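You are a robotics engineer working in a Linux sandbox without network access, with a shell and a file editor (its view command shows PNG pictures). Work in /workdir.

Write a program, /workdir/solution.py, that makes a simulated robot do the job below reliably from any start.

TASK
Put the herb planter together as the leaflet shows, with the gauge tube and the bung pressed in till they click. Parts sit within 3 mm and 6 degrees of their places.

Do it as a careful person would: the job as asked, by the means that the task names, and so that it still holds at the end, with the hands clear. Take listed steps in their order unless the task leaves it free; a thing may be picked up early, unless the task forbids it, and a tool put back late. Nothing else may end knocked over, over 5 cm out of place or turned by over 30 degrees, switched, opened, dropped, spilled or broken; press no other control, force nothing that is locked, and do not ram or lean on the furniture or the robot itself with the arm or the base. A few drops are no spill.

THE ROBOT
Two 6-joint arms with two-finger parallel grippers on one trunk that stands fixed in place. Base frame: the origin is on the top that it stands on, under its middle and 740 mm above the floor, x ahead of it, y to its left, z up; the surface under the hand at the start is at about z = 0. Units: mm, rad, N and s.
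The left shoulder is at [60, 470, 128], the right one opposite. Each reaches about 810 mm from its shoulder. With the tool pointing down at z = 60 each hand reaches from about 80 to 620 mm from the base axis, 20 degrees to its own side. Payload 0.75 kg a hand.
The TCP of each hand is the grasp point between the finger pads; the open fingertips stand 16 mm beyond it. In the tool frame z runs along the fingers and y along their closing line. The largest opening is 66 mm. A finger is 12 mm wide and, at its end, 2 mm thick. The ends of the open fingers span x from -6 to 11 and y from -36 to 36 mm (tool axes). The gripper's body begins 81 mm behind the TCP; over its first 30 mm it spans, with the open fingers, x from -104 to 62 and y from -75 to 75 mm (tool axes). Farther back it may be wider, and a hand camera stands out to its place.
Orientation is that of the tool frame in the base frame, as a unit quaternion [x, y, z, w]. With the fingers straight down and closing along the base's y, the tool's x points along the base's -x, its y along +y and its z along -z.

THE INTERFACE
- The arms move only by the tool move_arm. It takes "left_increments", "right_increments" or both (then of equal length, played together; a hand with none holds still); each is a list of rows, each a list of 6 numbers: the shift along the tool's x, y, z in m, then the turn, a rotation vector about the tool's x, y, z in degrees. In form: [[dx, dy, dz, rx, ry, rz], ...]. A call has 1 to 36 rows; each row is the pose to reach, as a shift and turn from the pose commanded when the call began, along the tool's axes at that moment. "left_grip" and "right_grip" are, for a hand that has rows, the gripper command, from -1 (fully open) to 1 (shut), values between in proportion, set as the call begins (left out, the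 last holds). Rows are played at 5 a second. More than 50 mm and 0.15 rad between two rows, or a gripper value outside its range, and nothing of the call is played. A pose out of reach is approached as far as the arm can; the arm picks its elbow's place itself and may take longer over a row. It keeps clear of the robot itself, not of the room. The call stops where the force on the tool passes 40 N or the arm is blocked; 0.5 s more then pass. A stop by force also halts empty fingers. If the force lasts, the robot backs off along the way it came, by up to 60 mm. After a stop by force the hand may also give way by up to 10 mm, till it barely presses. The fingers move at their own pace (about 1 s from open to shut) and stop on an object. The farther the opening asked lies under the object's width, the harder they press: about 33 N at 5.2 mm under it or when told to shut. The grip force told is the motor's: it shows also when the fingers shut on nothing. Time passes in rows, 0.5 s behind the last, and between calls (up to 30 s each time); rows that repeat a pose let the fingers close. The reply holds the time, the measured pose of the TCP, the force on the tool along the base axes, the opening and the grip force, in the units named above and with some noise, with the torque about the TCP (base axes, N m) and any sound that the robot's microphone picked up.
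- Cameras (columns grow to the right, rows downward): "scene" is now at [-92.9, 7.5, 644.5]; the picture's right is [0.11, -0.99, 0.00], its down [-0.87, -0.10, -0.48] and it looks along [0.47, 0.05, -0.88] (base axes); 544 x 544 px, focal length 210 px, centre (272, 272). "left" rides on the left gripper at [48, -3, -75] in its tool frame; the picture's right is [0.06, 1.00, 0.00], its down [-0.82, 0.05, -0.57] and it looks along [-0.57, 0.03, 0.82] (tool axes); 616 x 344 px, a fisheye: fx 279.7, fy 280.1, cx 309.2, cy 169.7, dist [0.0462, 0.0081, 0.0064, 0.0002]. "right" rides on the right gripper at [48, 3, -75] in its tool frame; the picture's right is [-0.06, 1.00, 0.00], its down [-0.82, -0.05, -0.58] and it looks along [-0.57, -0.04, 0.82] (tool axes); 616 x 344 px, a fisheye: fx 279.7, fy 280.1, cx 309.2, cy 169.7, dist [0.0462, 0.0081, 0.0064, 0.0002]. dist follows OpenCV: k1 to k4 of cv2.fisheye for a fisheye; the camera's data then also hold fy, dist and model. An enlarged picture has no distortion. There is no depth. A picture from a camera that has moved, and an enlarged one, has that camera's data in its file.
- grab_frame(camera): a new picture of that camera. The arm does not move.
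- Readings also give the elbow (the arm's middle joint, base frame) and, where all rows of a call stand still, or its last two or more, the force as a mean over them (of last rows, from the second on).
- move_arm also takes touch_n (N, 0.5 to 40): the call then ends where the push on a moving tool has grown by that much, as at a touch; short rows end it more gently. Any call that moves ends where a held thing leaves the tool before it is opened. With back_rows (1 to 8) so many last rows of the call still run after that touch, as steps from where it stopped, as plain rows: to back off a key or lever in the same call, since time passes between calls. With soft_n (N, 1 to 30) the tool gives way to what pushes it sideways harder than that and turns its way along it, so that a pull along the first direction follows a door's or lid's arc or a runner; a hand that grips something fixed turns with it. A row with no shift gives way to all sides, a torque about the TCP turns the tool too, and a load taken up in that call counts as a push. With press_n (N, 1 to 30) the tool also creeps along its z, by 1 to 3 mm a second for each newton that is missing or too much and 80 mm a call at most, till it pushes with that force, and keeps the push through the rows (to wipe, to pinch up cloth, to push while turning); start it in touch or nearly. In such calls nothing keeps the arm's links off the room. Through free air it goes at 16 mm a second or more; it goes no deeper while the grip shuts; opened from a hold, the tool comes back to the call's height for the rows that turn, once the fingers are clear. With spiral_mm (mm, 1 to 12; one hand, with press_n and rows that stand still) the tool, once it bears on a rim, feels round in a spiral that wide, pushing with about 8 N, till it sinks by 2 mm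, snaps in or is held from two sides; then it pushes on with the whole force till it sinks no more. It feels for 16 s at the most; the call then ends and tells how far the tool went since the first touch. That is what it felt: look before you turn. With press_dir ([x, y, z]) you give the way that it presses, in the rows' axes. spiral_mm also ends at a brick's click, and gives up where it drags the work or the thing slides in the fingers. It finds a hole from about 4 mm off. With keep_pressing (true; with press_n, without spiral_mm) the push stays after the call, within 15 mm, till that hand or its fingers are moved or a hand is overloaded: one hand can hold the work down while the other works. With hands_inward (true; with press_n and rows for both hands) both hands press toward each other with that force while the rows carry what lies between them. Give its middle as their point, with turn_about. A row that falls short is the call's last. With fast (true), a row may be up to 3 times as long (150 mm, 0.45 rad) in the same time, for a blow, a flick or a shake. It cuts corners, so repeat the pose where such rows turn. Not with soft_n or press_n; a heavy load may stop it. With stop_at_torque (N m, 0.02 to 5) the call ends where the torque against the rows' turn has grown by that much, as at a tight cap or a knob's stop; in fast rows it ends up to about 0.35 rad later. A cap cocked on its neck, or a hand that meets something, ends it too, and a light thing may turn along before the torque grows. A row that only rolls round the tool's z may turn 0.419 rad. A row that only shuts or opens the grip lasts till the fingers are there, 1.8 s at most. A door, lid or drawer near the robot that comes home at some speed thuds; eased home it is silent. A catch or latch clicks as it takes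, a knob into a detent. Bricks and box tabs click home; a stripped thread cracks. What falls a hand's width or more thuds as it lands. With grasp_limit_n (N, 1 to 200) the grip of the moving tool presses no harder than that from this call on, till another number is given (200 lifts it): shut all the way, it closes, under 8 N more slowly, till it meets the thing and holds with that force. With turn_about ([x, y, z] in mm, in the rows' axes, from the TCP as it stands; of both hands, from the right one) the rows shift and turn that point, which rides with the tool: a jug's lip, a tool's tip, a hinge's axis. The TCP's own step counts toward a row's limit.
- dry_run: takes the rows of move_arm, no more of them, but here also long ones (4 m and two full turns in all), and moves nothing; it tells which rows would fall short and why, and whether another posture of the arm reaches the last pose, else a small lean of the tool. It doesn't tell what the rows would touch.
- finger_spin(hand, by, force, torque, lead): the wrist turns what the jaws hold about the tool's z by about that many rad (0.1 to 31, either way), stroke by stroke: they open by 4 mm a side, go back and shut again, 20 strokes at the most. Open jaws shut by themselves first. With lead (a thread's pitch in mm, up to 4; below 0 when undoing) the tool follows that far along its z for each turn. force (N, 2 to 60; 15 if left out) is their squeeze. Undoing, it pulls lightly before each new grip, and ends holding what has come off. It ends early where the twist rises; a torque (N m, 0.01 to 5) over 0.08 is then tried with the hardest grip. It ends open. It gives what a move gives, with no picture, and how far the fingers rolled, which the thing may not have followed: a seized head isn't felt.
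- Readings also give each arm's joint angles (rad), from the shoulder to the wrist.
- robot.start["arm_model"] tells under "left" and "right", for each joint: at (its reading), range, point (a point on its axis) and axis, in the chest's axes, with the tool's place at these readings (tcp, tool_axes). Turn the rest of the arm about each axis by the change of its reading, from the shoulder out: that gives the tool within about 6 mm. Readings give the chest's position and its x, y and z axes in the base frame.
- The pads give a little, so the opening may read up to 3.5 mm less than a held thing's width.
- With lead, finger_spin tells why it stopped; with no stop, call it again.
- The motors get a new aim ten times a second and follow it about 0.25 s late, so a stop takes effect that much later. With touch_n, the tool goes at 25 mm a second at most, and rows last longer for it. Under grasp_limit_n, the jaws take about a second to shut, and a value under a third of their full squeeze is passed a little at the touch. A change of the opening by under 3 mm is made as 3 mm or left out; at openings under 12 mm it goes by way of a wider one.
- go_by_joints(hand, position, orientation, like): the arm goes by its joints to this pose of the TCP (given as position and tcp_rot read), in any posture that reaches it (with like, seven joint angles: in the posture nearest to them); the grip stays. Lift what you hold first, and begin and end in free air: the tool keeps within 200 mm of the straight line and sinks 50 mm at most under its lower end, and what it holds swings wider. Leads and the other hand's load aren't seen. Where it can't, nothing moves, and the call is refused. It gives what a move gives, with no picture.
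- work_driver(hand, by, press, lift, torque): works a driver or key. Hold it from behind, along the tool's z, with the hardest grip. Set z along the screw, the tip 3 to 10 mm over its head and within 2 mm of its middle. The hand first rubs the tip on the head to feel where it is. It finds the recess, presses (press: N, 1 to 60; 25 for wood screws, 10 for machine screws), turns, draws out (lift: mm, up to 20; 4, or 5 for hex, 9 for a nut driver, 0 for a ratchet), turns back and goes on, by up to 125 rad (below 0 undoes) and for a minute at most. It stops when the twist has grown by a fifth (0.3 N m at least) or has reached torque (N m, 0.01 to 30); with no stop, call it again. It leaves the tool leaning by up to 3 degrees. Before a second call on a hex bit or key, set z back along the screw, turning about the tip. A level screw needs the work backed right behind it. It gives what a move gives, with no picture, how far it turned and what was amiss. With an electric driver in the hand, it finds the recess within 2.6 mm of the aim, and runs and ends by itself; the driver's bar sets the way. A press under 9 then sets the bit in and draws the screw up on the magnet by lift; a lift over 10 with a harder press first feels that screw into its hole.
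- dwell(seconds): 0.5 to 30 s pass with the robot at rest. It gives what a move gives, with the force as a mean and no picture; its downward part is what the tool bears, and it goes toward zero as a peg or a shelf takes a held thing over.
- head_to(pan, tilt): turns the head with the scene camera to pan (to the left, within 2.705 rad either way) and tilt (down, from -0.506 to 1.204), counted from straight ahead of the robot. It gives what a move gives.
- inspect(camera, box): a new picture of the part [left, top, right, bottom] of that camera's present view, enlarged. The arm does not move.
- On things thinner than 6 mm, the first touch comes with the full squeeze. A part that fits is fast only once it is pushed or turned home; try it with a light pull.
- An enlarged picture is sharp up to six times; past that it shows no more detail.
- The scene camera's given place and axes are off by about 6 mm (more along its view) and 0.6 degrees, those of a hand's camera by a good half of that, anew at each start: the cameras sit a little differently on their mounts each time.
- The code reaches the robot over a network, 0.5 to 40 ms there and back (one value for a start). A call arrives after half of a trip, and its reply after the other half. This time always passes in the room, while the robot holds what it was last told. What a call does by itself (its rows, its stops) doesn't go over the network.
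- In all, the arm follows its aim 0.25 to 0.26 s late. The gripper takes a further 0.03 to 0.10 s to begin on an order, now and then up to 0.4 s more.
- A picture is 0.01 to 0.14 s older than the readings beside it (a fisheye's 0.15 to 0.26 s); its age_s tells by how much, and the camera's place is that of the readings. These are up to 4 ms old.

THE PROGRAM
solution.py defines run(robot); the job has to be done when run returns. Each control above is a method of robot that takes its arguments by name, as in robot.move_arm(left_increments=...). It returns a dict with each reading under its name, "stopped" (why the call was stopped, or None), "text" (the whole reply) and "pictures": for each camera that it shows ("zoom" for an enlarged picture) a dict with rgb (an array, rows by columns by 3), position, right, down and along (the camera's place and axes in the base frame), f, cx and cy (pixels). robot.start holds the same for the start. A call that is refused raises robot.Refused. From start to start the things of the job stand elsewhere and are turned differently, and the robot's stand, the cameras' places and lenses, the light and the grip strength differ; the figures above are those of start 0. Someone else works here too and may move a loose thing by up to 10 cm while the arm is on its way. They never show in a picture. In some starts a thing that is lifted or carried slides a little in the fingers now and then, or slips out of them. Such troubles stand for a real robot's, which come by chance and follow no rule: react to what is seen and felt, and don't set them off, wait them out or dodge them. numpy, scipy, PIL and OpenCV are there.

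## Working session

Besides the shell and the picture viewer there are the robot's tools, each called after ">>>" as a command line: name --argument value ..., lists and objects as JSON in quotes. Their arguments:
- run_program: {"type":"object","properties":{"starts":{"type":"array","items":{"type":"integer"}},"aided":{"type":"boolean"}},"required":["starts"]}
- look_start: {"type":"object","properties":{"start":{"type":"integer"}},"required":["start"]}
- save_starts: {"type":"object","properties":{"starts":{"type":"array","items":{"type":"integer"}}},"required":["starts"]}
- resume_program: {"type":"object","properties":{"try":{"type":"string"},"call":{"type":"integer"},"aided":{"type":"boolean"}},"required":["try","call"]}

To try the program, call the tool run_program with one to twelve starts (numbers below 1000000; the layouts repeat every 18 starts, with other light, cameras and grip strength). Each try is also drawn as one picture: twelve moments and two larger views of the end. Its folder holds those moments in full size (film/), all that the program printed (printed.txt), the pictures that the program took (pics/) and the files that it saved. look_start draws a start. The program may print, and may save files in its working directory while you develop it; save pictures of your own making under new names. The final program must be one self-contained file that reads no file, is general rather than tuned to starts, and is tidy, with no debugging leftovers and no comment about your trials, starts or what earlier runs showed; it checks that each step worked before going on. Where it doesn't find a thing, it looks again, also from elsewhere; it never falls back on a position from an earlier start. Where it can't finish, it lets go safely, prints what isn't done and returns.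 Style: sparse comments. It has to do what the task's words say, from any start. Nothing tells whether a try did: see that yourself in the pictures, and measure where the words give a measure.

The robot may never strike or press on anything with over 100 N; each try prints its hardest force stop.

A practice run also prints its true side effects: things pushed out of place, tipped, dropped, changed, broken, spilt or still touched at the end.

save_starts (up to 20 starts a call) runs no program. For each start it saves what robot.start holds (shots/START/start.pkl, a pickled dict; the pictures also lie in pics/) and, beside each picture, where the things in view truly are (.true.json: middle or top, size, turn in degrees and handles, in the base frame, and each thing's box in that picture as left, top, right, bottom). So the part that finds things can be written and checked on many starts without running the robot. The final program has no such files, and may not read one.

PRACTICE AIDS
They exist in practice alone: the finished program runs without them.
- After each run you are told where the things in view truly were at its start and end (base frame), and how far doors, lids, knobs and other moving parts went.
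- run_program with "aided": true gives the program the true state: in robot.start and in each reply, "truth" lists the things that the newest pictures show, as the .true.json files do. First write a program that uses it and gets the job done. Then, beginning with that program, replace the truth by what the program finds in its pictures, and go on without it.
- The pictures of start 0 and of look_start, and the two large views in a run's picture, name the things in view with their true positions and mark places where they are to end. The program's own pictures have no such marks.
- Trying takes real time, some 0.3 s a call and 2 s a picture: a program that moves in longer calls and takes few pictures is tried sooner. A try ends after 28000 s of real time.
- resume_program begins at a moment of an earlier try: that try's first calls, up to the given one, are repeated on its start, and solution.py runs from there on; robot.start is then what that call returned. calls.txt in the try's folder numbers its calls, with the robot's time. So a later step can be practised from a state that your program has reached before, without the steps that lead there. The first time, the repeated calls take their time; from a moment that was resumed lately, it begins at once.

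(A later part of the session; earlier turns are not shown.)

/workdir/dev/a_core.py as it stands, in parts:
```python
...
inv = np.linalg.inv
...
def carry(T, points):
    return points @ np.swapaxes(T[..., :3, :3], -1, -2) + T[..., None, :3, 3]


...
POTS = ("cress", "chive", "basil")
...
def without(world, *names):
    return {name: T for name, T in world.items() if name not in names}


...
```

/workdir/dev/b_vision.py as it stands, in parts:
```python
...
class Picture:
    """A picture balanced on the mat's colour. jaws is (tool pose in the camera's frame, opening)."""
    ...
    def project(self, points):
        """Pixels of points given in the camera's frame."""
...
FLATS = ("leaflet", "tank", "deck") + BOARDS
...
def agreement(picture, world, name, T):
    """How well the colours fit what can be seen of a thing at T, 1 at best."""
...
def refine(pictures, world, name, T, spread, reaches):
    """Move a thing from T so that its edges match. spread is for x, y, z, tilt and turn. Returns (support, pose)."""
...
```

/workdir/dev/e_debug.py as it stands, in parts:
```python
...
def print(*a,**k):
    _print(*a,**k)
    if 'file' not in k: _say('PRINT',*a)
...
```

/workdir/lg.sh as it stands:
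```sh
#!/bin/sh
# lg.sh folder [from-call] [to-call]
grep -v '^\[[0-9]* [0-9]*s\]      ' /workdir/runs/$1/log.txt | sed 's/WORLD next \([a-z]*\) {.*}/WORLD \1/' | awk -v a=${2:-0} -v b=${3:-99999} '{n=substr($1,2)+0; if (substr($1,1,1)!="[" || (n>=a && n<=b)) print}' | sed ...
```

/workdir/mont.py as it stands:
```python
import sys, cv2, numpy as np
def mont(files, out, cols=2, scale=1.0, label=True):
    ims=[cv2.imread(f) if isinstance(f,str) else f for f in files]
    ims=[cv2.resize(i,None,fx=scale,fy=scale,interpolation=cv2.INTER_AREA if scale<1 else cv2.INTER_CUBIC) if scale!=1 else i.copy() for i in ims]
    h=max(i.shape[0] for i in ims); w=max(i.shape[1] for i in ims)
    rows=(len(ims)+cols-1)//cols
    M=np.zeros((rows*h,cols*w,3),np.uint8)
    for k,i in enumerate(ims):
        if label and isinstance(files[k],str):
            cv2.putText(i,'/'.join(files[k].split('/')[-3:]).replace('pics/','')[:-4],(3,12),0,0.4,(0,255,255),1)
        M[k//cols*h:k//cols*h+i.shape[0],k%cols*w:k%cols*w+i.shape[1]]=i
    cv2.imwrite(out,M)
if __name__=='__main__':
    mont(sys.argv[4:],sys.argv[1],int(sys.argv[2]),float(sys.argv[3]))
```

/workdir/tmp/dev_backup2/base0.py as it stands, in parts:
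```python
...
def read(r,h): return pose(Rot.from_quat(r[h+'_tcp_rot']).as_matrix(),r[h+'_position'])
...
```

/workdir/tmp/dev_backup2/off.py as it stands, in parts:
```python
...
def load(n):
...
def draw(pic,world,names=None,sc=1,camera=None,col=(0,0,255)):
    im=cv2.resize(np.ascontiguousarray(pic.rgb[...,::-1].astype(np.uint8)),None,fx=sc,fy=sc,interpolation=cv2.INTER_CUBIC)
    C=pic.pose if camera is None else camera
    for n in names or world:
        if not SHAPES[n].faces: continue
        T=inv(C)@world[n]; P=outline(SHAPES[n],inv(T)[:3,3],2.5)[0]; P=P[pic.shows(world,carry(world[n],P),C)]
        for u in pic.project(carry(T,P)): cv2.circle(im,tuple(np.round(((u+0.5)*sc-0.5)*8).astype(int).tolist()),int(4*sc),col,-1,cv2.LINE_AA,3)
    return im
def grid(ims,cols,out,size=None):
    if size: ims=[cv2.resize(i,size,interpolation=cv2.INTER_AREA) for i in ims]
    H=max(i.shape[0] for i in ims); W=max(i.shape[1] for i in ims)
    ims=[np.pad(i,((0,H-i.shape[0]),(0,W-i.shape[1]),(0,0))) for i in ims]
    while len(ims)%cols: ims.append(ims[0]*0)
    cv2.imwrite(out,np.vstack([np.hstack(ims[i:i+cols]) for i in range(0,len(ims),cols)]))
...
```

View /workdir/runs/016_start40/film.png

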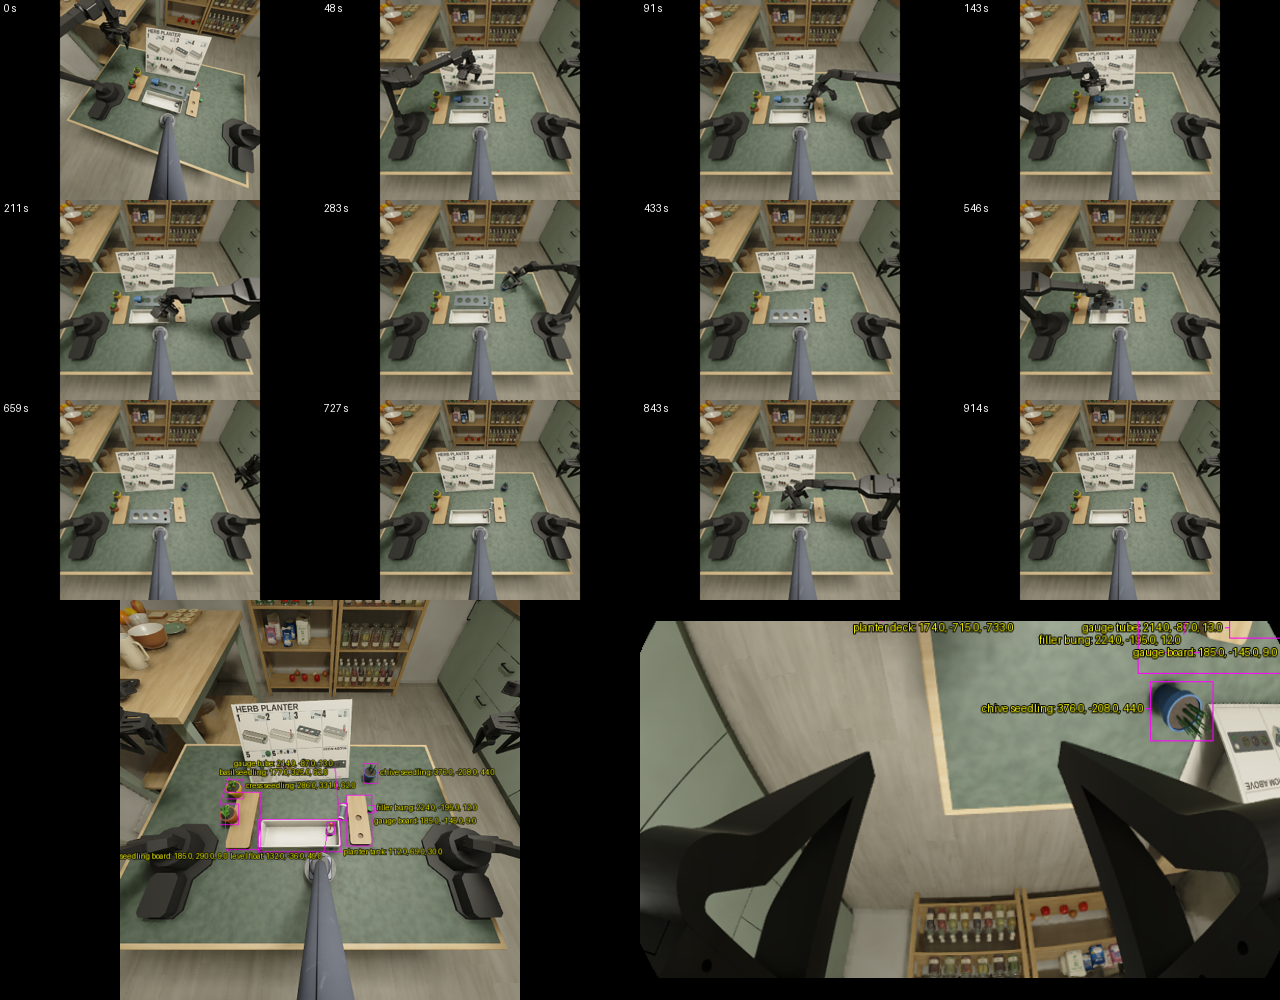

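```bash
cd /workdir && ./lg.sh 016_start40 130 560 170 | grep -vE '\] (entry|grasp|WORLD) ' | head -80
```

```text
[135 228s] examine float True [134.8 -35.9 4.1] moved 3.7 float err [ 0.9 -1. -0.4] tilt 0/0 z [4.0, 93.0] d012_exam_float.jpg
[135 228s] offseat float [0.6 0.1 0.2]
[135 228s] FITTED float float err [ 1.5 -0.9 -0.5] tilt 0/0 z [4.0, 93.0]
[135 228s] MOVE put chive right to [ 375. -210. 0.] tilt 0 cost 5.0 lean -60 open 66.0 hover 40 40 tooltilt 60
[138 239s] fetch chive support 0.73 agree 0.88 moved [-0.2 -0.4 -0.3] 0.6 d014_fetch_chive.jpg
[153 253s] shut err [ 0.1 -0.6 -1.8] [-0.1 -0.1 0.1] F [4.3 9.8 0. ] open 52.5 clicks 0
[166 273s] held chive support 0.78 agree 0.75 moved [-0.1 -0.2 -0.4] 0.5 [ 0.7 0.5 0.2 0.1 0.2 -0. ] d015_held_chive.jpg
[174 280s] lowered err [ 1.5 0.8 -0.2] [ 0.4 -0.7 -0. ] F [-3.4 0.1 -0.8] open 52.5 clicks 0
[186 293s] examine chive True [ 376.5 -209.6 -0. ] moved 1.1 chive err [ 0.5 -1.8 -0. ] tilt 0/0 z [0.0, 88.0] d016_exam_chive.jpg
[186 293s] MOVE fit deck left to [114.8 68.9 53.1] tilt 0 cost 4.1 lean 0 open 38 hover 40 80 tooltilt 0
[189 302s] fetch deck support 0.87 agree 0.47 moved [ 0.8 -0.2 0.2] 1.6 d018_fetch_deck.jpg
[202 315s] shut err [-0.2 -0.1 -0.1] [ 0.1 -0.1 -0.3] F [ 0.4 -2.6 0.6] open 17.1 clicks 0
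[212 325s] held deck support 0.89 agree 0.47 moved [-0.1 -0. 0.2] 0.5 [ 0.3 -0. -0.4 -0.1 -0. 0.3] d019_held_deck.jpg
[215 325s] base tank support 0.71 agree 0.04 moved [-0.1 0.3 0. ] 0.4 d020_base_tank.jpg
[235 341s] lowered err [-0.1 -0.8 0.2] [ 0.3 -0. -0.2] F [ 1. -3.5 -0.6] open 17.1 clicks 0
[247 360s] find tank 0.14 0 [347.9 18.1 -0. ] moved 446.4 tilt 0
[247 360s] examine deck True [114.7 68.5 53. ] moved 0.8 deck err [ 1.7 -0.5 -0.5] tilt 0/0 z [53.0, 66.0] d021_exam_deck.jpg
[250 372s] find tank 0.10 1 [145.6 70.9 0. ] moved 65.6 tilt 0
[250 372s] examine tank False tank err [ 0.8 -1.1 -0. ] tilt 0/0 z [0.0, 60.0] d022_exam_tank.jpg
[253 376s] seek tank [114.8 68.9 20. ] 0.15 [163.5 49.5 -0.1] d023_seek.jpg
[257 386s] seek tank [110. 0. 20.] 0.10 [ 91.6 -57.6 -2.5] d024_seek.jpg
[261 394s] seek tank [110. 210. 20.] 0.10 [224.7 244.4 0.2] d025_seek.jpg
[264 398s] seek tank [330. 0. 20.] 0.09 [277.3 9.5 -0.1] d026_seek.jpg
[267 402s] seek tank [330. 210. 20.] 0.37 [208.7 104.2 0.9] d027_seek.jpg
[271 413s] find tank 0.10 1 [209.8 91.1 0.9] moved 13.3 tilt 0
[271 413s] examine tank False tank err [94.7 34.2 0.9] tilt 0/0 z [0.0, 60.0] d028_exam_tank.jpg
[275 424s] seek tank [ 110. -210. 20.] 0.11 [ 304.4 -100.9 0.6] d029_seek.jpg
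[279 430s] seek tank [110. 420. 20.] 0.15 [296. 228. 0.] d030_seek.jpg
[283 437s] seek tank [ 330. -210. 20.] 0.16 [ 514.3 -163.9 -0.7] d031_seek.jpg
[287 444s] seek tank [330. 420. 20.] 0.11 [347.1 386.2 -0.9] d032_seek.jpg
[291 449s] seek tank [ 110. -420. 20.] 0.12 [ 70.4 -615.4 0.1] d033_seek.jpg
[294 453s] seek tank [ 330. -420. 20.] 0.10 [ 347.4 -615.9 -0.3] d034_seek.jpg
[294 453s] MOVE fit deck left to [208.7 104.2 54. ] tilt 0 cost 2.4 lean -5 open 38 hover 40 80 tooltilt 5
[298 463s] fetch deck support 0.80 agree 0.80 moved [ 0.3 -0.3 0.2] 1.0 d036_fetch_deck.jpg
[313 477s] shut err [0.7 0.5 0.5] [0.2 0.2 0.1] F [-0.7 3.2 0. ] open 17.1 clicks 0
[320 484s] held deck support 0.92 agree 0.58 moved [-0.1 -0. 0.1] 0.5 [-0.3 0. -0.1 -0.3 0.2 0.1] d037_held_deck.jpg
[323 484s] base tank support 0.58 agree 0.00 moved [-0.2 1.1 -0. ] 1.3 d038_base_tank.jpg
[345 502s] lowered err [-0.1 0.3 -4.2] [-0.1 0. -0.2] F [-2.1 7.8 1.9] open 17.1 clicks 0
[357 516s] find tank 0.47 0 [112.8 69.2 0. ] moved 102.5 tilt 0
[357 516s] find deck 0.84 1 [220.6 107.2 0.1] moved 52.7 tilt 0
[357 516s] examine deck True [220.6 107.2 0.1] moved 52.7 deck err [ 1.6 -0.8 -0.4] tilt 0/0 z [0.0, 13.0] d039_exam_deck.jpg
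[360 527s] examine tank True [112.9 69.2 -0. ] moved 0.2 tank err [ 0.9 -0.8 -0. ] tilt 0/0 z [0.0, 60.0] d040_exam_tank.jpg
[360 527s] MOVE fit deck left to [112.9 69.2 53.1] tilt 0 cost 7.6 lean 0 open 38 hover 100 80 tooltilt 0
[363 531s] fetch deck support 0.86 agree 0.74 moved [-0.1 -0.2 0.2] 0.6 d042_fetch_deck.jpg
[377 546s] shut err [-0.2 0.2 -0.8] [ 0.1 -0. -0.1] F [-0.2 1.6 5.4] open 17.1 clicks 0
[387 556s] held deck support 0.95 agree 0.71 moved [ 0.1 -0. -0. ] 0.5 [ 0.3 0. 0. -0.2 0.1 0.2] d043_held_deck.jpg
[390 556s] base tank support 0.51 agree 0.00 moved [-0.2 0.2 0. ] 0.4 d044_base_tank.jpg
[410 572s] lowered err [-0.2 -0.1 0.2] [-0.1 -0. 0.1] F [-0.1 2.7 -1.7] open 17.1 clicks 0
[422 589s] find tank 0.14 0 [347.3 19.1 0. ] moved 446.6 tilt 0
[422 589s] examine deck True [112.7 69.2 52.9] moved 0.9 deck err [ 1.7 -0.8 -0.6] tilt 0/0 z [53.0, 66.0] d045_exam_deck.jpg
[425 600s] find tank 0.19 1 [117.5 36.9 -0. ] moved 307.2 tilt 0
[425 600s] examine tank False tank err [ 0.9 -0.8 -0. ] tilt 0/0 z [0.0, 60.0] d046_exam_tank.jpg
[428 604s] seek tank [112.9 69.2 20. ] 0.12 [147.7 78.2 -0.2] d047_seek.jpg
[431 607s] seek tank [110. 0. 20.] 0.20 [263.5 -25.3 0. ] d048_seek.jpg
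[434 612s] seek tank [110. 210. 20.] 0.17 [207.3 97.5 -0.7] d049_seek.jpg
[437 616s] seek tank [330. 0. 20.] 0.09 [354.6 -46. -0.6] d050_seek.jpg
[440 620s] seek tank [330. 210. 20.] 0.14 [383.6 63.4 0.4] d051_seek.jpg
[444 630s] seek tank [ 110. -210. 20.] 0.08 [ 141.7 -238.5 0.5] d052_seek.jpg
[448 637s] seek tank [110. 420. 20.] 0.09 [297.7 244.8 0. ] d053_seek.jpg
[452 642s] seek tank [ 330. -210. 20.] 0.15 [393.8 -56.4 -0.1] d054_seek.jpg
[456 649s] seek tank [330. 420. 20.] 0.10 [338.2 324.1 -0.4] d055_seek.jpg
[460 655s] seek tank [ 110. -420. 20.] 0.34 [ 296. -576.7 0.4] d056_seek.jpg
[463 659s] find tank 0.08 1 [ 239.8 -529. -0. ] moved 108.3 tilt 0
[463 659s] examine tank False tank err [ 184. -646.7 0.4] tilt 0/0 z [0.0, 60.0] d057_exam_tank.jpg
[466 663s] seek tank [ 330. -420. 20.] 0.15 [ 158. -596. -0.2] d058_seek.jpg
[466 663s] MOVE fit deck right to [ 296. -576.7 53.5] tilt 0 cost 4.8 lean 0 open 38 hover 40 80 tooltilt 0
[469 669s] fetch deck support 0.83 agree 0.79 moved [-0.5 -0.1 0.6] 1.0 d060_fetch_deck.jpg
[481 682s] shut err [ 0.5 -0. 0.3] [-0. 0. 0.1] F [-0.3 -3.9 -0.3] open 17.1 clicks 0
[491 697s] held deck support 0.90 agree 0.68 moved [-0.4 0.1 -4.4] 4.7 [-0.1 0.4 4.4 0.1 -0.1 0.2] d061_held_deck.jpg
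[494 697s] base tank support 0.52 agree 0.00 moved [-2. 2.7 -0. ] 3.8 d062_base_tank.jpg
[514 714s] lowered err [ 0.6 -0.1 -4.1] [ 0.1 0.1 -0.2] F [ 1.1 -0.2 2.2] open 17.1 clicks 0
[515 716s] TEXT heard: thud, thud
[526 727s] find tank 0.42 0 [112.8 68.4 0. ] moved 825.9 tilt 0
[526 727s] find deck 0.01 1 [ 291.9 -568.9 51.3] moved 7.3 tilt 0
[526 727s] examine deck False deck err [120.6 140.8 788.9] tilt 0/180 z [-740.0, -727.0] d063_exam_deck.jpg
[526 727s] find deck 0.05 0 [ 62.3 -49.7 57. ] moved 782.7 tilt 0
[529 737s] examine tank True [112.9 68.3 -0. ] moved 0.2 tank err [ 0.9 -0.7 -0. ] tilt 0/0 z [0.0, 60.0] d064_exam_tank.jpg
[533 749s] find deck 0.01 1 [ 290.4 -570. 51.5] moved 10.4 tilt 0
[533 749s] examine deck False deck err [120.6 140.8 788.9] tilt 0/180 z [-740.0, -727.0] d065_exam_deck.jpg
[536 751s] seek deck [ 294.6 -574.2 20. ] 0.00 d066_seek.jpg
```

```bash
cd /workdir && python3 - <<'EOF'
import cv2,glob
from mont import mont
fs=['runs/016_start40/d020_base_tank.jpg','runs/016_start40/d038_base_tank.jpg','runs/016_start40/d044_base_tank.jpg']+[f for r in (41,45,42) for f in sorted(glob.glob(f'runs/016_start{r}/*base_tank.jpg')) if cv2.imread(f).shape[0]>1000]
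print(fs)
mont([cv2.imread(f)[380:800,400:1000] for f in fs][:6],'tmp/m.png',3,0.85)
EOF
for r in 41 45 42; do echo == $r; ./lg.sh 016_start$r 60 9999 150 | grep -E 'MOVE|PRINT|base|held|lowered|find|seek|False|offseat|END|fetch' | sed -E 's/ d[0-9]+_[a-z_]*.jpg//; s/ hover.*//; s/\[[-0-9. ]*\] F/F/; s/^\[([0-9]+) [0-9]+s\]/\1/; s/support/s/; s/agree/a/; s/moved \[[^]]*\]/m/' | awk '{printf "%s%s", ($2=="MOVE"?"\n":" | "), $0}' | cut -c1-520; echo; done
```

```text
['runs/016_start40/d020_base_tank.jpg', 'runs/016_start40/d038_base_tank.jpg', 'runs/016_start40/d044_base_tank.jpg', 'runs/016_start41/d015_base_tank.jpg', 'runs/016_start41/d034_base_tank.jpg', 'runs/016_start41/d037_base_tank.jpg', 'runs/016_start45/d024_base_tank.jpg', 'runs/016_start42/d022_base_tank.jpg']
== 41

68 MOVE fit float right to [ 232.9 -118.7 4. ] tilt 0 cost 1.4 lean -5 open 25.8 | 72 fetch float s 0.82 a 0.90 m 0.4 | 96 held float s 0.91 a 0.68 m 2.2 [ 2. 0. -1.5 0.2 -0.3 -0. ] | 96 base tank s 0.63 a 0.01 m 0.2 | 116 lowered err [0.3 0.9 0.4] F [-0.2 1.1 -0.7] open 10.7 clicks 0 | 128 offseat float [0.1 0.5 0.2]
128 MOVE fit deck right to [199.6 -17.2 53.1] tilt 0 cost 4.1 lean 0 open 38 | 131 fetch deck s 0.82 a 0.52 m 0.6 | 153 held deck s 0.89 a 0.55 m 0.3 [ 0.4 0.1 -0.3 -0.1 -0.1 0. ] | 156 base tank s 0.77 a 0.00 m 0.1 | 176 lowered err [ 0.4 0.6 -0.2] F [-0.4 -1.5 -2.9] open 17.1 clicks 0 | 188 find tank 0.14 0 [477.6 28.4 0. ] moved 455.0 tilt 0 | 191 find tank 0.09 1 [218. -84.2 -0. ] moved 79.1 tilt 0 | 191 examine tank False tank err [-3.4 -0.2 0. ] tilt 0/0 z [0.0, 60.0] | 194 seek tank [199.6 -17.2 20. ] 0.10 [
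234 MOVE fit deck left to [-47.8 231.2 53.7] tilt 0 cost 2.1 lean 0 open 38 | 237 fetch deck s 0.78 a 0.66 m 1.2 | 261 held deck s 0.93 a 0.44 m 4.3 [ 0.1 0. 3.8 0.2 -0.2 -0.1] | 264 base tank s 0.65 a 0.00 m 15.9 | 264 PRINT the tank is not where it was | 273 find tank 0.42 0 [199.5 -16.3 -0. ] moved 612.7 tilt 0
273 MOVE fit deck left to [199.5 -16.3 53.1] tilt 0 cost 5.0 lean 0 open 38 | 279 held deck s 0.88 a 0.48 m 0.1 [-0. -0.1 -0. 0. -0.2 0. ] | 282 base tank s 0.80 a 0.00 m 0.2 | 303 lowered err [ 0.1 -0.4 0.3] F [-2.1 5.5 -2. ] open 17.1 clicks 0 | 315 find tank 0.12 0 [477.4 28.5 0. ] moved 454.5 tilt 0 | 318 find tank 0.04 1 [231. -78.1 0. ] moved 335.8 tilt 0 | 318 examine tank False tank err [-3.5 0.7 -0. ] tilt 0/0 z [0.0, 60.0] | 321 seek tank [199.5 -16.3 20. ] 0.25 [256.4 -25.5 -0.1] | 324 seek tank [110. 0.
354 MOVE shove tube right to [ 127.3 -191.9 14.6] tilt 93 cost 28.4 lean 75 open 0 | 358 fetch tube s 0.76 a 0.65 m 0.5
397 MOVE put tube right to [ 75. -105. 0.] tilt 0 cost 18.1 lean -60 open 28 | 400 fetch tube s 0.79 a 0.58 m 0.3 | 426 held tube s 0.87 a 0.55 m 0.3 [ 0.1 0. -0.2 -0. 0.7 0. ] | 435 lowered err [ 0.6 1.1 -0.6] F [ 2.4 -2.1 1.2] open 20.3 clicks 0
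447 MOVE fit tube right to [ 232.8 -118.1 58. ] tilt 0 cost 1.5 lean -5 open 36 | 450 fetch tube s 0.85 a 0.54 m 1.1 | 477 held tube s 0.96 a 0.64 m 0.5 [ 0.3 0. -0.9 0.3 -0.1 -0. ] | 477 base deck s 0.82 a 0.60 m 0.7 | 494 lowered err [0.2 0.3 1.7] F [-0.5 -0.7 -1.1] open 20.0 clicks 0
509 MOVE fit bung right to [ 191.2 -123.5 57. ] tilt 0 cost 3.9 lean -5 open 38.8 | 512 fetch bung s 0.82 a 0.69 m 0.4 | 537 held bung s 0.89 a 0.94 m 1.0 [ 0. 0. -0.6 -0. 4.3 0. ] | 537 base deck s 0.61 a 0.43 m 0.9 | 553 lowered err [-0.2 0.5 6. ] F [ 0.8 -0.1 1. ] open 23.2 clicks 1
569 MOVE fit cress left to [204.4 -54.2 26.1] tilt 0 cost 4.5 lean 0 open 66.0 | 572 fetch cress s 0.79 a 0.45 m 0.9 | 595 held cress s 0.80 a 0.61 m 0.8 [-0.1 0. 0.5 0. -1.6 0. ] | 595 base deck s 0.73 a 0.64 m 0.4 | 615 lowered err [ 0.3 -0.8 -0.5] F [ 2.7 -9.3 3.1] open 52.8 clicks 0 | 630 offseat cress [ 1.1 -0.3 0.5]
630 MOVE fit chive left to [196.1 9.8 26.1] tilt 0 cost 4.6 lean 0 open 66.0 | 633 fetch chive s 0.73 a 0.44 m 0.5 | 661 held chive s 0.81 a 0.55 m 1.1 [ 0.1 -0. 0. 0. -2.1 0. ] | 661 base deck s 0.78 a 0.46 m 0.1 | 679 lowered err [ 0.1 -0.8 -0.6] F [0.6 0.6 0.1] open 52.5 clicks 0 | 691 find cress 0.49 0 [205.1 -55.9 26.6] moved 3.0 tilt 0 | 694 offseat chive [ 0.2 -0.2 0.8]
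694 MOVE fit basil left to [187.9 73.6 26.1] tilt 0 cost 4.3 lean 0 open 66.0 | 698 fetch basil s 0.80 a 0.49 m 1.1 | 722 held basil s 0.73 a 0.55 m 2.7 [-0.4 -0. -1.1 0. -2.3 -0. ] | 722 base deck s 0.78 a 0.72 m 0.5 | 741 lowered err [ 0.5 -0.8 -1. ] F [-0.4 3.1 7.6] open 52.5 clicks 0 | 753 find cress 0.48 0 [205.8 -56.7 26.6] moved 2.7 tilt 0 | 756 offseat basil [0.8 0.2 0.2] | 757 PRINT the planter is put together | 757 END cpu 125

== 45
 | 61 seek tube [330. 0. 20.] 0.27 [ 483.2 -150.8 0.8] | 64 seek tube [ 110. -210. 20.] 0.49 [ 234.7 -180.6 13.2] | 74 find cress 0.48 1 [229.4 171.8 14.1] moved 4.8 tilt 1 | 80 find basil 0.49 1 [324.3 156.8 15.7] moved 2.8 tilt 0
80 MOVE put float right to [ 90. -90. 0.] tilt 0 cost 9.2 lean -50 open 38.9 | 84 fetch float s 0.77 a 0.76 m 1.2 | 106 held float s 0.93 a 0.69 m 0.3 [-0.1 0. 0.3 -0.3 -0.3 0.4] | 114 lowered err [0.3 2. 0.3] F [-1. 1.7 -1. ] open 23.6 clicks 0 | 126 find tank 0.39 0 [219.5 -29.2 0. ] moved 0.4 tilt 0
126 MOVE fit float right to [ 241.3 -134. 4. ] tilt 0 cost 1.4 lean -5 open 25.8 | 129 fetch float s 0.82 a 0.79 m 1.1 | 152 held float s 0.94 a 0.69 m 0.2 [ 0.3 0.1 0.1 0.1 -0.3 -0. ] | 152 base tank s 0.74 a 0.00 m 0.8 | 179 lowered err [1. 1.9 0.8] F [ 1. 1.8 -1.1] open 10.8 clicks 0 | 191 find tank 0.36 0 [219.6 -29.4 0. ] moved 0.2 tilt 0 | 191 find tube 0.47 0 [ 234.4 -181. 14.5] moved 1.0 tilt 93 | 191 offseat float [0.5 0.8 0.6]
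191 MOVE fit deck right to [219.6 -29.3 53.1] tilt 0 cost 4.2 lean 0 open 38 | 194 fetch deck s 0.84 a 0.33 m 0.7 | 221 held deck s 0.94 a 0.52 m 0.3 [-0. 0. -0.2 -0.2 0.1 0. ] | 224 base tank s 0.79 a 0.08 m 0.2 | 247 lowered err [0.4 0.8 0.2] F [-1.3 -2.4 -2.2] open 17.1 clicks 0 | 259 find tank 0.11 0 [464.8 109.5 0. ] moved 513.1 tilt 0 | 262 find tank 0.07 1 [240.5 -95. 0. ] moved 336.1 tilt 0 | 262 examine tank False tank err [ 2.6 -0.3 0. ] tilt 0/0 z [0.0, 60.0] | 265 seek tank [219.6 -29.3 20. ] 0.18 [ 311
298 MOVE shove tube right to [ 194.8 -185.9 14.5] tilt 93 cost 13.8 lean 60 open 0 | 302 fetch tube s 0.79 a 0.58 m 0.7 | 338 find tube 0.55 1 [ 198.2 -185.1 14.1] moved 6.3 tilt 92
338 MOVE put tube right to [ 105. -255. 0.] tilt 0 cost 6.1 lean 50 open 36 | 341 fetch tube s 0.78 a 0.59 m 1.3 | 369 held tube s 0.87 a 0.52 m 1.0 [-0.2 -0.1 1.6 0. -1. 0. ] | 376 lowered err [ 0.7 -0.2 -0.9] F [-0.8 2.6 -1.9] open 20.9 clicks 0 | 388 find tube 0.50 1 [ 106. -255.3 4.3] moved 5.1 tilt 0
388 MOVE fit tube right to [ 241. -133.4 58. ] tilt 0 cost 1.5 lean -5 open 36 | 391 fetch tube s 0.82 a 0.42 m 1.3 | 415 held tube s 0.92 a 0.67 m 1.1 [ 0.1 -0.1 1.8 0.2 0.2 -0. ] | 415 base deck s 0.78 a 0.79 m 0.6 | 429 lowered err [0.7 0.6 3.1] F [0.9 0.2 1.6] open 20.9 clicks 0
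443 MOVE fit bung right to [ 199. -134. 57.] tilt 0 cost 4.6 lean 0 open 38.8 | 446 fetch bung s 0.84 a 0.85 m 0.6 | 472 held bung s 0.86 a 0.94 m 3.3 [ 0.2 0.1 -1.3 -0. 7.3 0. ] | 472 base deck s 0.61 a 0.26 m 0.7 | 487 lowered err [0.3 0.5 9.2] F [-0.7 -0.2 -1.6] open 23.2 clicks 1 | 497 lowered err [-1.1 0.3 7.9] F [ 0.6 -0.1 -0.8] open 23.2 clicks 1 | 505 lowered err [1.4 1.2 6.7] F [0.3 2.8 2.3] open 23.2 clicks 1
528 MOVE press bung right to [ 202. -134.1 57. ] tilt 0 cost 0.5 lean 0 open 0 | 531 fetch bung s 0.82 a 0.68 m 1.0 | 547 lowered err [1.5 1.5 3.9] F [ 0.3 2. -1.2] open 0.0 clicks 1
561 MOVE fit cress left to [222.3 -66.6 26.1] tilt 0 cost 4.6 lean -5 open 66.0 | 564 fetch cress s 0.65 a 0.49 m 3.0 | 587 held cress s 0.70 a 0.85 m 2.2 [ 0.1 0.2 -1.8 -0. -2.2 0. ] | 587 base deck s 0.75 a 0.22 m 1.0 | 606 lowered err [ 0.4 -0.2 -0.8] F [-1.8 5.6 5.6] open 52.7 clicks 0 | 618 find cress 0.39 1 [221.7 -68.6 19.6] moved 6.0 tilt 1 | 618 examine cress False cress err [ 3.5 -0.8 -0.6] tilt 0/0 z [26.0, 114.0] | 618 find cress 0.16 0 [222.8 -67.7 25.3] moved 0.4 tilt 0 | 624 offseat cress [ 0.6 -0.3 
624 MOVE fit chive left to [220.3 -2.5 26.1] tilt 0 cost 9.5 lean 20 open 66.0 | 627 fetch chive s 0.74 a 0.38 m 0.7 | 651 held chive s 0.77 a 0.31 m 2.4 [-0. -0.1 -0.3 -0. 3.2 -0. ] | 651 base deck s 0.70 a 0.60 m 0.4 | 670 lowered err [ 0.4 -1. 0.2] F [ 0.2 -0.8 0.3] open 52.9 clicks 0 | 682 find deck 0.54 0 [219.4 -29.3 53.1] moved 4.0 tilt 0 | 682 find cress 0.17 0 [217.7 -66.5 26.2] moved 2.4 tilt 0 | 685 find deck 0.71 1 [221.1 -29.4 53.1] moved 4.4 tilt 0 | 688 offseat cress [ 0.1 -0. 0.4] | 688 offseat chiv
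688 MOVE fit basil left to [218.6 62.6 26.1] tilt 0 cost 4.3 lean 0 open 66.0 | 692 fetch basil s 0.72 a 0.59 m 2.2 | 720 held basil s 0.71 a 0.66 m 1.9 [ 0.3 0.2 -1.9 0. -1.8 -0. ] | 720 base deck s 0.77 a 0.43 m 0.4 | 740 lowered err [ 0.2 -0.4 -1.4] F [-0.2 -0.6 0.2] open 52.6 clicks 0 | 752 find deck 0.48 0 [219.5 -29.3 53.1] moved 4.3 tilt 0 | 752 find cress 0.19 0 [217.8 -66. 26.2] moved 2.5 tilt 0 | 755 find deck 0.62 1 [221.1 -29.3 53.1] moved 4.1 tilt 0 | 758 offseat cress [ 0.3 -0. 0.2] | 758 offseat basi

== 42
 | 69 find basil 0.57 1 [146.8 104.2 13.3] moved 5.7 tilt 1
69 MOVE put float left to [300. 270. 0.] tilt 0 cost 10.8 lean 60 open 25.8 | 72 fetch float s 0.83 a 0.93 m 0.6 | 101 held float s 0.87 a 0.60 m 1.8 [ 0.7 -0.3 -2.2 0.1 0.2 0.1] | 108 lowered err [ 1.5 -1. 2.5] F [ 1.4 -0.6 0.7] open 10.6 clicks 0 | 120 find tank 0.25 0 [125.9 -84. -0. ] moved 0.5 tilt 0 | 120 find deck 0.52 0 [253.5 -74.3 0. ] moved 1.4 tilt 0
123 MOVE fit float left to [ 139.9 -190.2 4. ] tilt 0 cost 4.6 lean -35 open 25.8 | 127 fetch float s 0.84 a 0.91 m 0.9 | 154 held float s 0.92 a 0.75 m 0.6 [ 0.6 -0.2 -0.7 -0.7 -0.1 0.5] | 154 base tank s 0.62 a 0.33 m 0.9 | 180 lowered err [ 0.3 -2.7 0.6] F [-0.5 2.2 0.8] open 10.6 clicks 0 | 192 find tank 0.32 0 [126. -84.1 -0. ] moved 0.4 tilt 0 | 192 find float 0.72 1 [ 139.7 -189.7 3.9] moved 4.0 tilt 0 | 195 offseat float [ 0.8 -0.1 0.1]
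195 MOVE fit deck right to [126.1 -84.4 53.1] tilt 0 cost 4.1 lean 0 open 38 | 198 fetch deck s 0.86 a 0.73 m 1.7 | 223 held deck s 0.94 a 0.61 m 0.6 [-0.2 0.1 -0.3 0.4 0. 0.2] | 226 base tank s 0.62 a 0.18 m 0.8 | 249 lowered err [0.4 1.1 0.5] F [2.2 4.6 1.7] open 17.1 clicks 0 | 261 find tank 0.11 0 [ 316. -127.4 -0. ] moved 406.1 tilt 0 | 264 find tank 0.10 1 [129.7 -23.3 -0. ] moved 240.7 tilt 0 | 264 examine tank False tank err [-3.9 -0.4 -0. ] tilt 0/0 z [0.0, 60.0] | 267 seek tank [126.1 -84.4 20. ] 0.21 [28
302 MOVE fit tube right to [ 140.2 -189.1 58. ] tilt 0 cost 1.5 lean -5 open 36 | 306 fetch tube s 0.79 a 0.61 m 0.5 | 333 held tube s 0.94 a 0.63 m 0.3 [ 0.3 0.1 -0.2 0.1 0.3 -0. ] | 333 base deck s 0.77 a 0.74 m 0.3 | 350 lowered err [0.5 1.3 2.4] F [0.9 4.3 2.7] open 20.5 clicks 0 | 364 find deck 0.21 0 [126. -84.3 53.1] moved 1.3 tilt 0
367 MOVE put bung right to [ 255. -165. 0.] tilt 0 cost 12.3 lean 35 open 38.8 | 370 fetch bung s 0.00 a 0.00 m 0.0 | 370 PRINT the bung is not where it was | 374 find deck 0.22 0 [126. -84.3 53.1] moved 0.3 tilt 0
380 MOVE put bung right to [255. -90. 0.] tilt 0 cost 11.6 lean -55 open 38.8 | 383 fetch bung s 0.86 a 0.95 m 0.5 | 409 held bung s 0.97 a 0.86 m 0.6 [ 0.1 0.1 1. -0. -0.9 -0. ] | 418 lowered err [0.8 1.5 0.5] F [ 0.8 1.6 -1.1] open 22.4 clicks 1 | 430 find deck 0.21 0 [125.7 -84.2 53.1] moved 0.7 tilt 0
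433 MOVE fit bung right to [ 98.3 -187.8 57. ] tilt 0 cost 3.8 lean -5 open 38.8 | 436 fetch bung s 0.84 a 0.68 m 0.5 | 460 held bung s 0.90 a 0.87 m 1.2 [-0.3 0.1 -1. -0. 4.8 0. ] | 460 base deck s 0.61 a 0.67 m 0.3 | 477 lowered err [0.4 0.2 6. ] F [-0.4 -0.6 -0.7] open 23.6 clicks 1 | 491 find deck 0.27 0 [126.5 -84.1 53.1] moved 1.0 tilt 0
494 MOVE fit cress left to [ 125. -122. 26.1] tilt 0 cost 15.5 lean 35 open 66.0 | 497 fetch cress s 0.75 a 0.76 m 0.4 | 523 held cress s 0.86 a 0.48 m 1.0 [ 0.2 -0.2 0.6 0. -2.5 0. ] | 523 base deck s 0.71 a 0.45 m 0.3 | 546 lowered err [-0.2 -1.5 -0.2] F [0.2 1.8 8.6] open 52.6 clicks 0 | 558 find deck 0.23 0 [124.3 -84.8 53.1] moved 4.9 tilt 0 | 558 find cress 0.44 1 [ 123.8 -124.9 25.7] moved 0.9 tilt 1 | 561 offseat cress [ 1.4 -0.4 1.2]
561 MOVE fit chive left to [127.3 -58. 26.1] tilt 0 cost 4.3 lean 0 open 66.0 | 565 fetch chive s 0.78 a 0.52 m 0.6 | 588 held chive s 0.72 a 0.61 m 0.6 [ 0.1 -0.3 -0.3 0.1 1. -0. ] | 588 base deck s 0.76 a 0.54 m 0.6 | 609 lowered err [ 0.1 -0.2 0.2] F [-0.2 1.3 6.6] open 52.8 clicks 0 | 621 find deck 0.29 0 [123.8 -84.8 53.1] moved 4.2 tilt 0 | 621 find cress 0.38 0 [ 123.9 -123.9 26.5] moved 1.1 tilt 0 | 627 offseat cress [1. 0.1 0.3] | 627 offseat chive [ 1.3 -0.2 0.7]
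627 MOVE fit basil left to [130.7 6.9 26.1] tilt 0 cost 4.3 lean 0 open 66.0 | 631 fetch basil s 0.53 a 0.66 m 1.5 | 654 held basil s 0.75 a 0.65 m 4.0 [-0. -0.3 -4. 0.1 0.3 -0. ] | 654 base deck s 0.77 a 0.75 m 0.3 | 677 lowered err [ 0.2 -0.7 1.2] F [-0.5 2.1 -1.9] open 52.8 clicks 0 | 689 find deck 0.24 0 [125.1 -85.7 53.1] moved 1.5 tilt 0 | 689 find cress 0.35 0 [ 123.9 -124.7 26.5] moved 1.9 tilt 0 | 689 find chive 0.45 0 [127.8 -59.7 26.8] moved 2.0 tilt 1 | 695 offseat cress [1. 0.1 0.3] | 695 offseat basil
```

View /workdir/tmp/m.png

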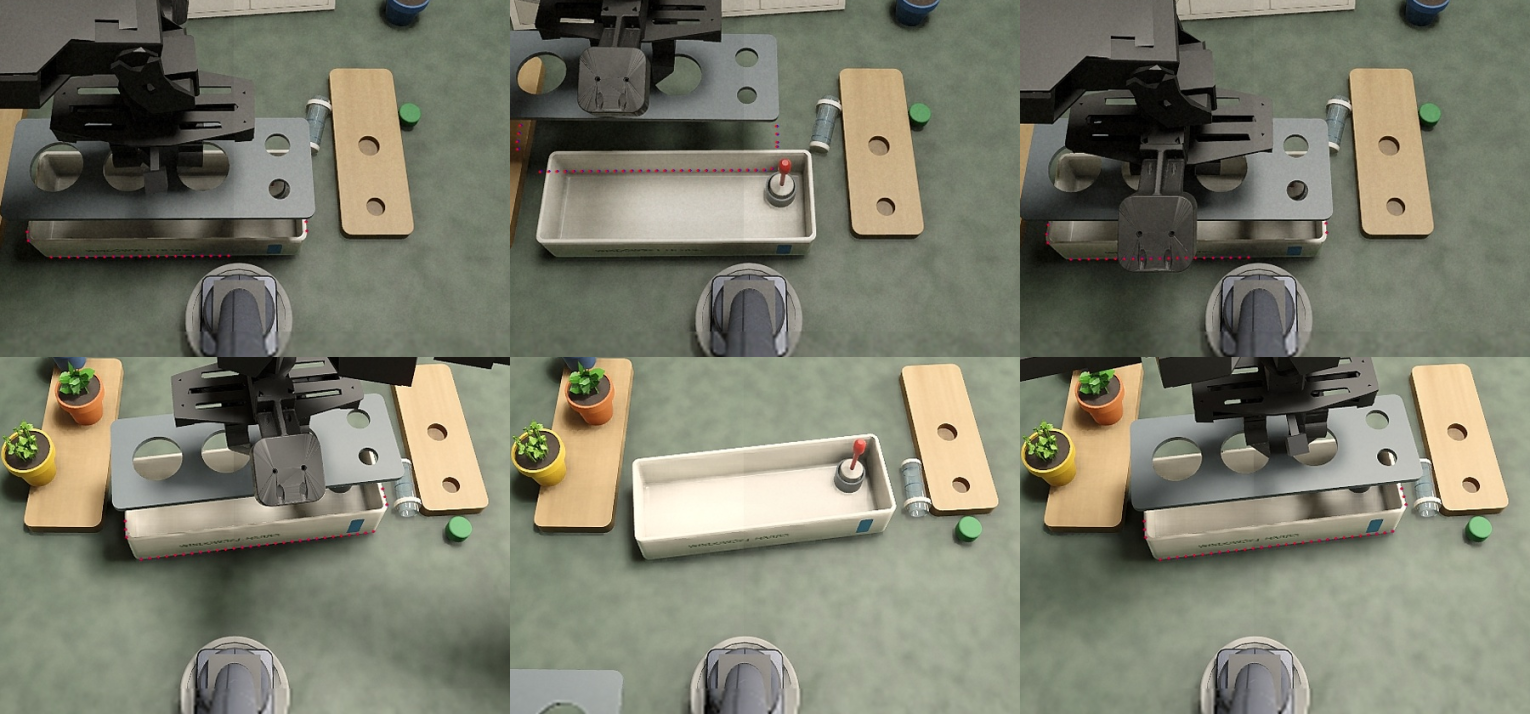

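```bash
cd /workdir && cat > dev/dump.py <<'EOF'
exec(open('/workdir/dev/off.py').read())
def dumps(run,kinds=None):
    with open(f'/workdir/runs/{run}/dump.pkl','rb') as f:
        while True:
            try: d=pickle.load(f)
            except EOFError: return
            if kinds is None or d['kind'] in kinds: d['run']=run; yield d
def pic_of(d):
    data=dict(d['data']); data['rgb']=cv2.imdecode(data['rgb'],1)
    return Picture(data,d['pose'],d['world'],d['mat'],d['jaws'])
EOF
cat > dev/v1.py <<'EOF'
exec(open('/workdir/dev/dump.py').read())
ims=[]
for run in ('016_start42','016_start45'):
    D=list(dumps(run,['world']))
    for d in (D[0],D[2],D[-3],D[-1]):
        p=pic_of(d); w=d['world']; out=[]
        for n in ('tank','deck')+POTS+('float','tube','bung'):
            s,T=refine([p],without(w,n),n,w[n],(5,0,0,0.01),(6,4,3) if n in FLATS else (3,2,2)); out.append(f"{n} {s:.2f}/{agreement(p,w,n,T):.2f}")
        print(run,p.mat,' '.join(out))
    for d in (D[2],D[-1]):
        p=pic_of(d); u=p.project(carry(inv(p.pose),(d['world']['tank'][:3,3]+[40,0,30])[None]))[0].astype(int); sl=np.s_[u[1]-130:u[1]+110,u[0]-230:u[0]+230]
        ims+=[p.rgb[sl][...,::-1],np.dstack([p.odds['deck'],p.odds['white'],p.odds['yellow']])[sl],draw(p,d['world'],['tank','deck','cress','chive'])[sl]]
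grid(ims,3,'tmp/m.png')
EOF
python3 dev/v1.py
```

```text
016_start42 [117. 127. 110.] tank 0.62/0.15 deck 0.84/0.36 cress 0.62/0.74 chive 0.70/0.63 basil 0.65/0.73 float 0.74/0.84 tube 0.72/0.59 bung 0.68/0.95
016_start42 [117. 127. 110.] tank 0.71/0.16 deck 0.85/0.35 cress 0.61/0.75 chive 0.69/0.63 basil 0.66/0.74 float 0.75/0.54 tube 0.72/0.59 bung 0.69/0.95
016_start42 [120. 130. 112.] tank 0.73/0.00 deck 0.64/0.17 cress 0.61/0.72 chive 0.71/0.62 basil 0.66/0.70 float 0.00/0.00 tube 0.70/0.43 bung 0.82/0.90
016_start42 [121. 131. 113.] tank 0.75/0.00 deck 0.68/0.18 cress 0.49/0.35 chive 0.69/0.32 basil 0.66/0.72 float 0.00/0.00 tube 0.69/0.43 bung 0.82/0.90
016_start45 [131. 154. 148.] tank 0.60/0.37 deck 0.86/0.84 cress 0.70/0.75 chive 0.70/0.75 basil 0.57/0.78 float 0.66/0.83 tube 0.59/0.60 bung 0.84/0.90
016_start45 [131. 155. 149.] tank 0.69/0.34 deck 0.88/0.83 cress 0.70/0.75 chive 0.69/0.76 basil 0.59/0.78 float 0.78/0.59 tube 0.60/0.58 bung 0.84/0.90
016_start45 [134. 159. 152.] tank 0.63/0.00 deck 0.85/0.63 cress 0.69/0.74 chive 0.70/0.75 basil 0.60/0.78 float 0.00/0.00 tube 0.67/0.49 bung 0.82/0.90
016_start45 [134. 158. 151.] tank 0.54/0.00 deck 0.86/0.68 cress 0.50/0.45 chive 0.66/0.56 basil 0.58/0.79 float 0.00/0.00 tube 0.67/0.53 bung 0.82/0.90
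```

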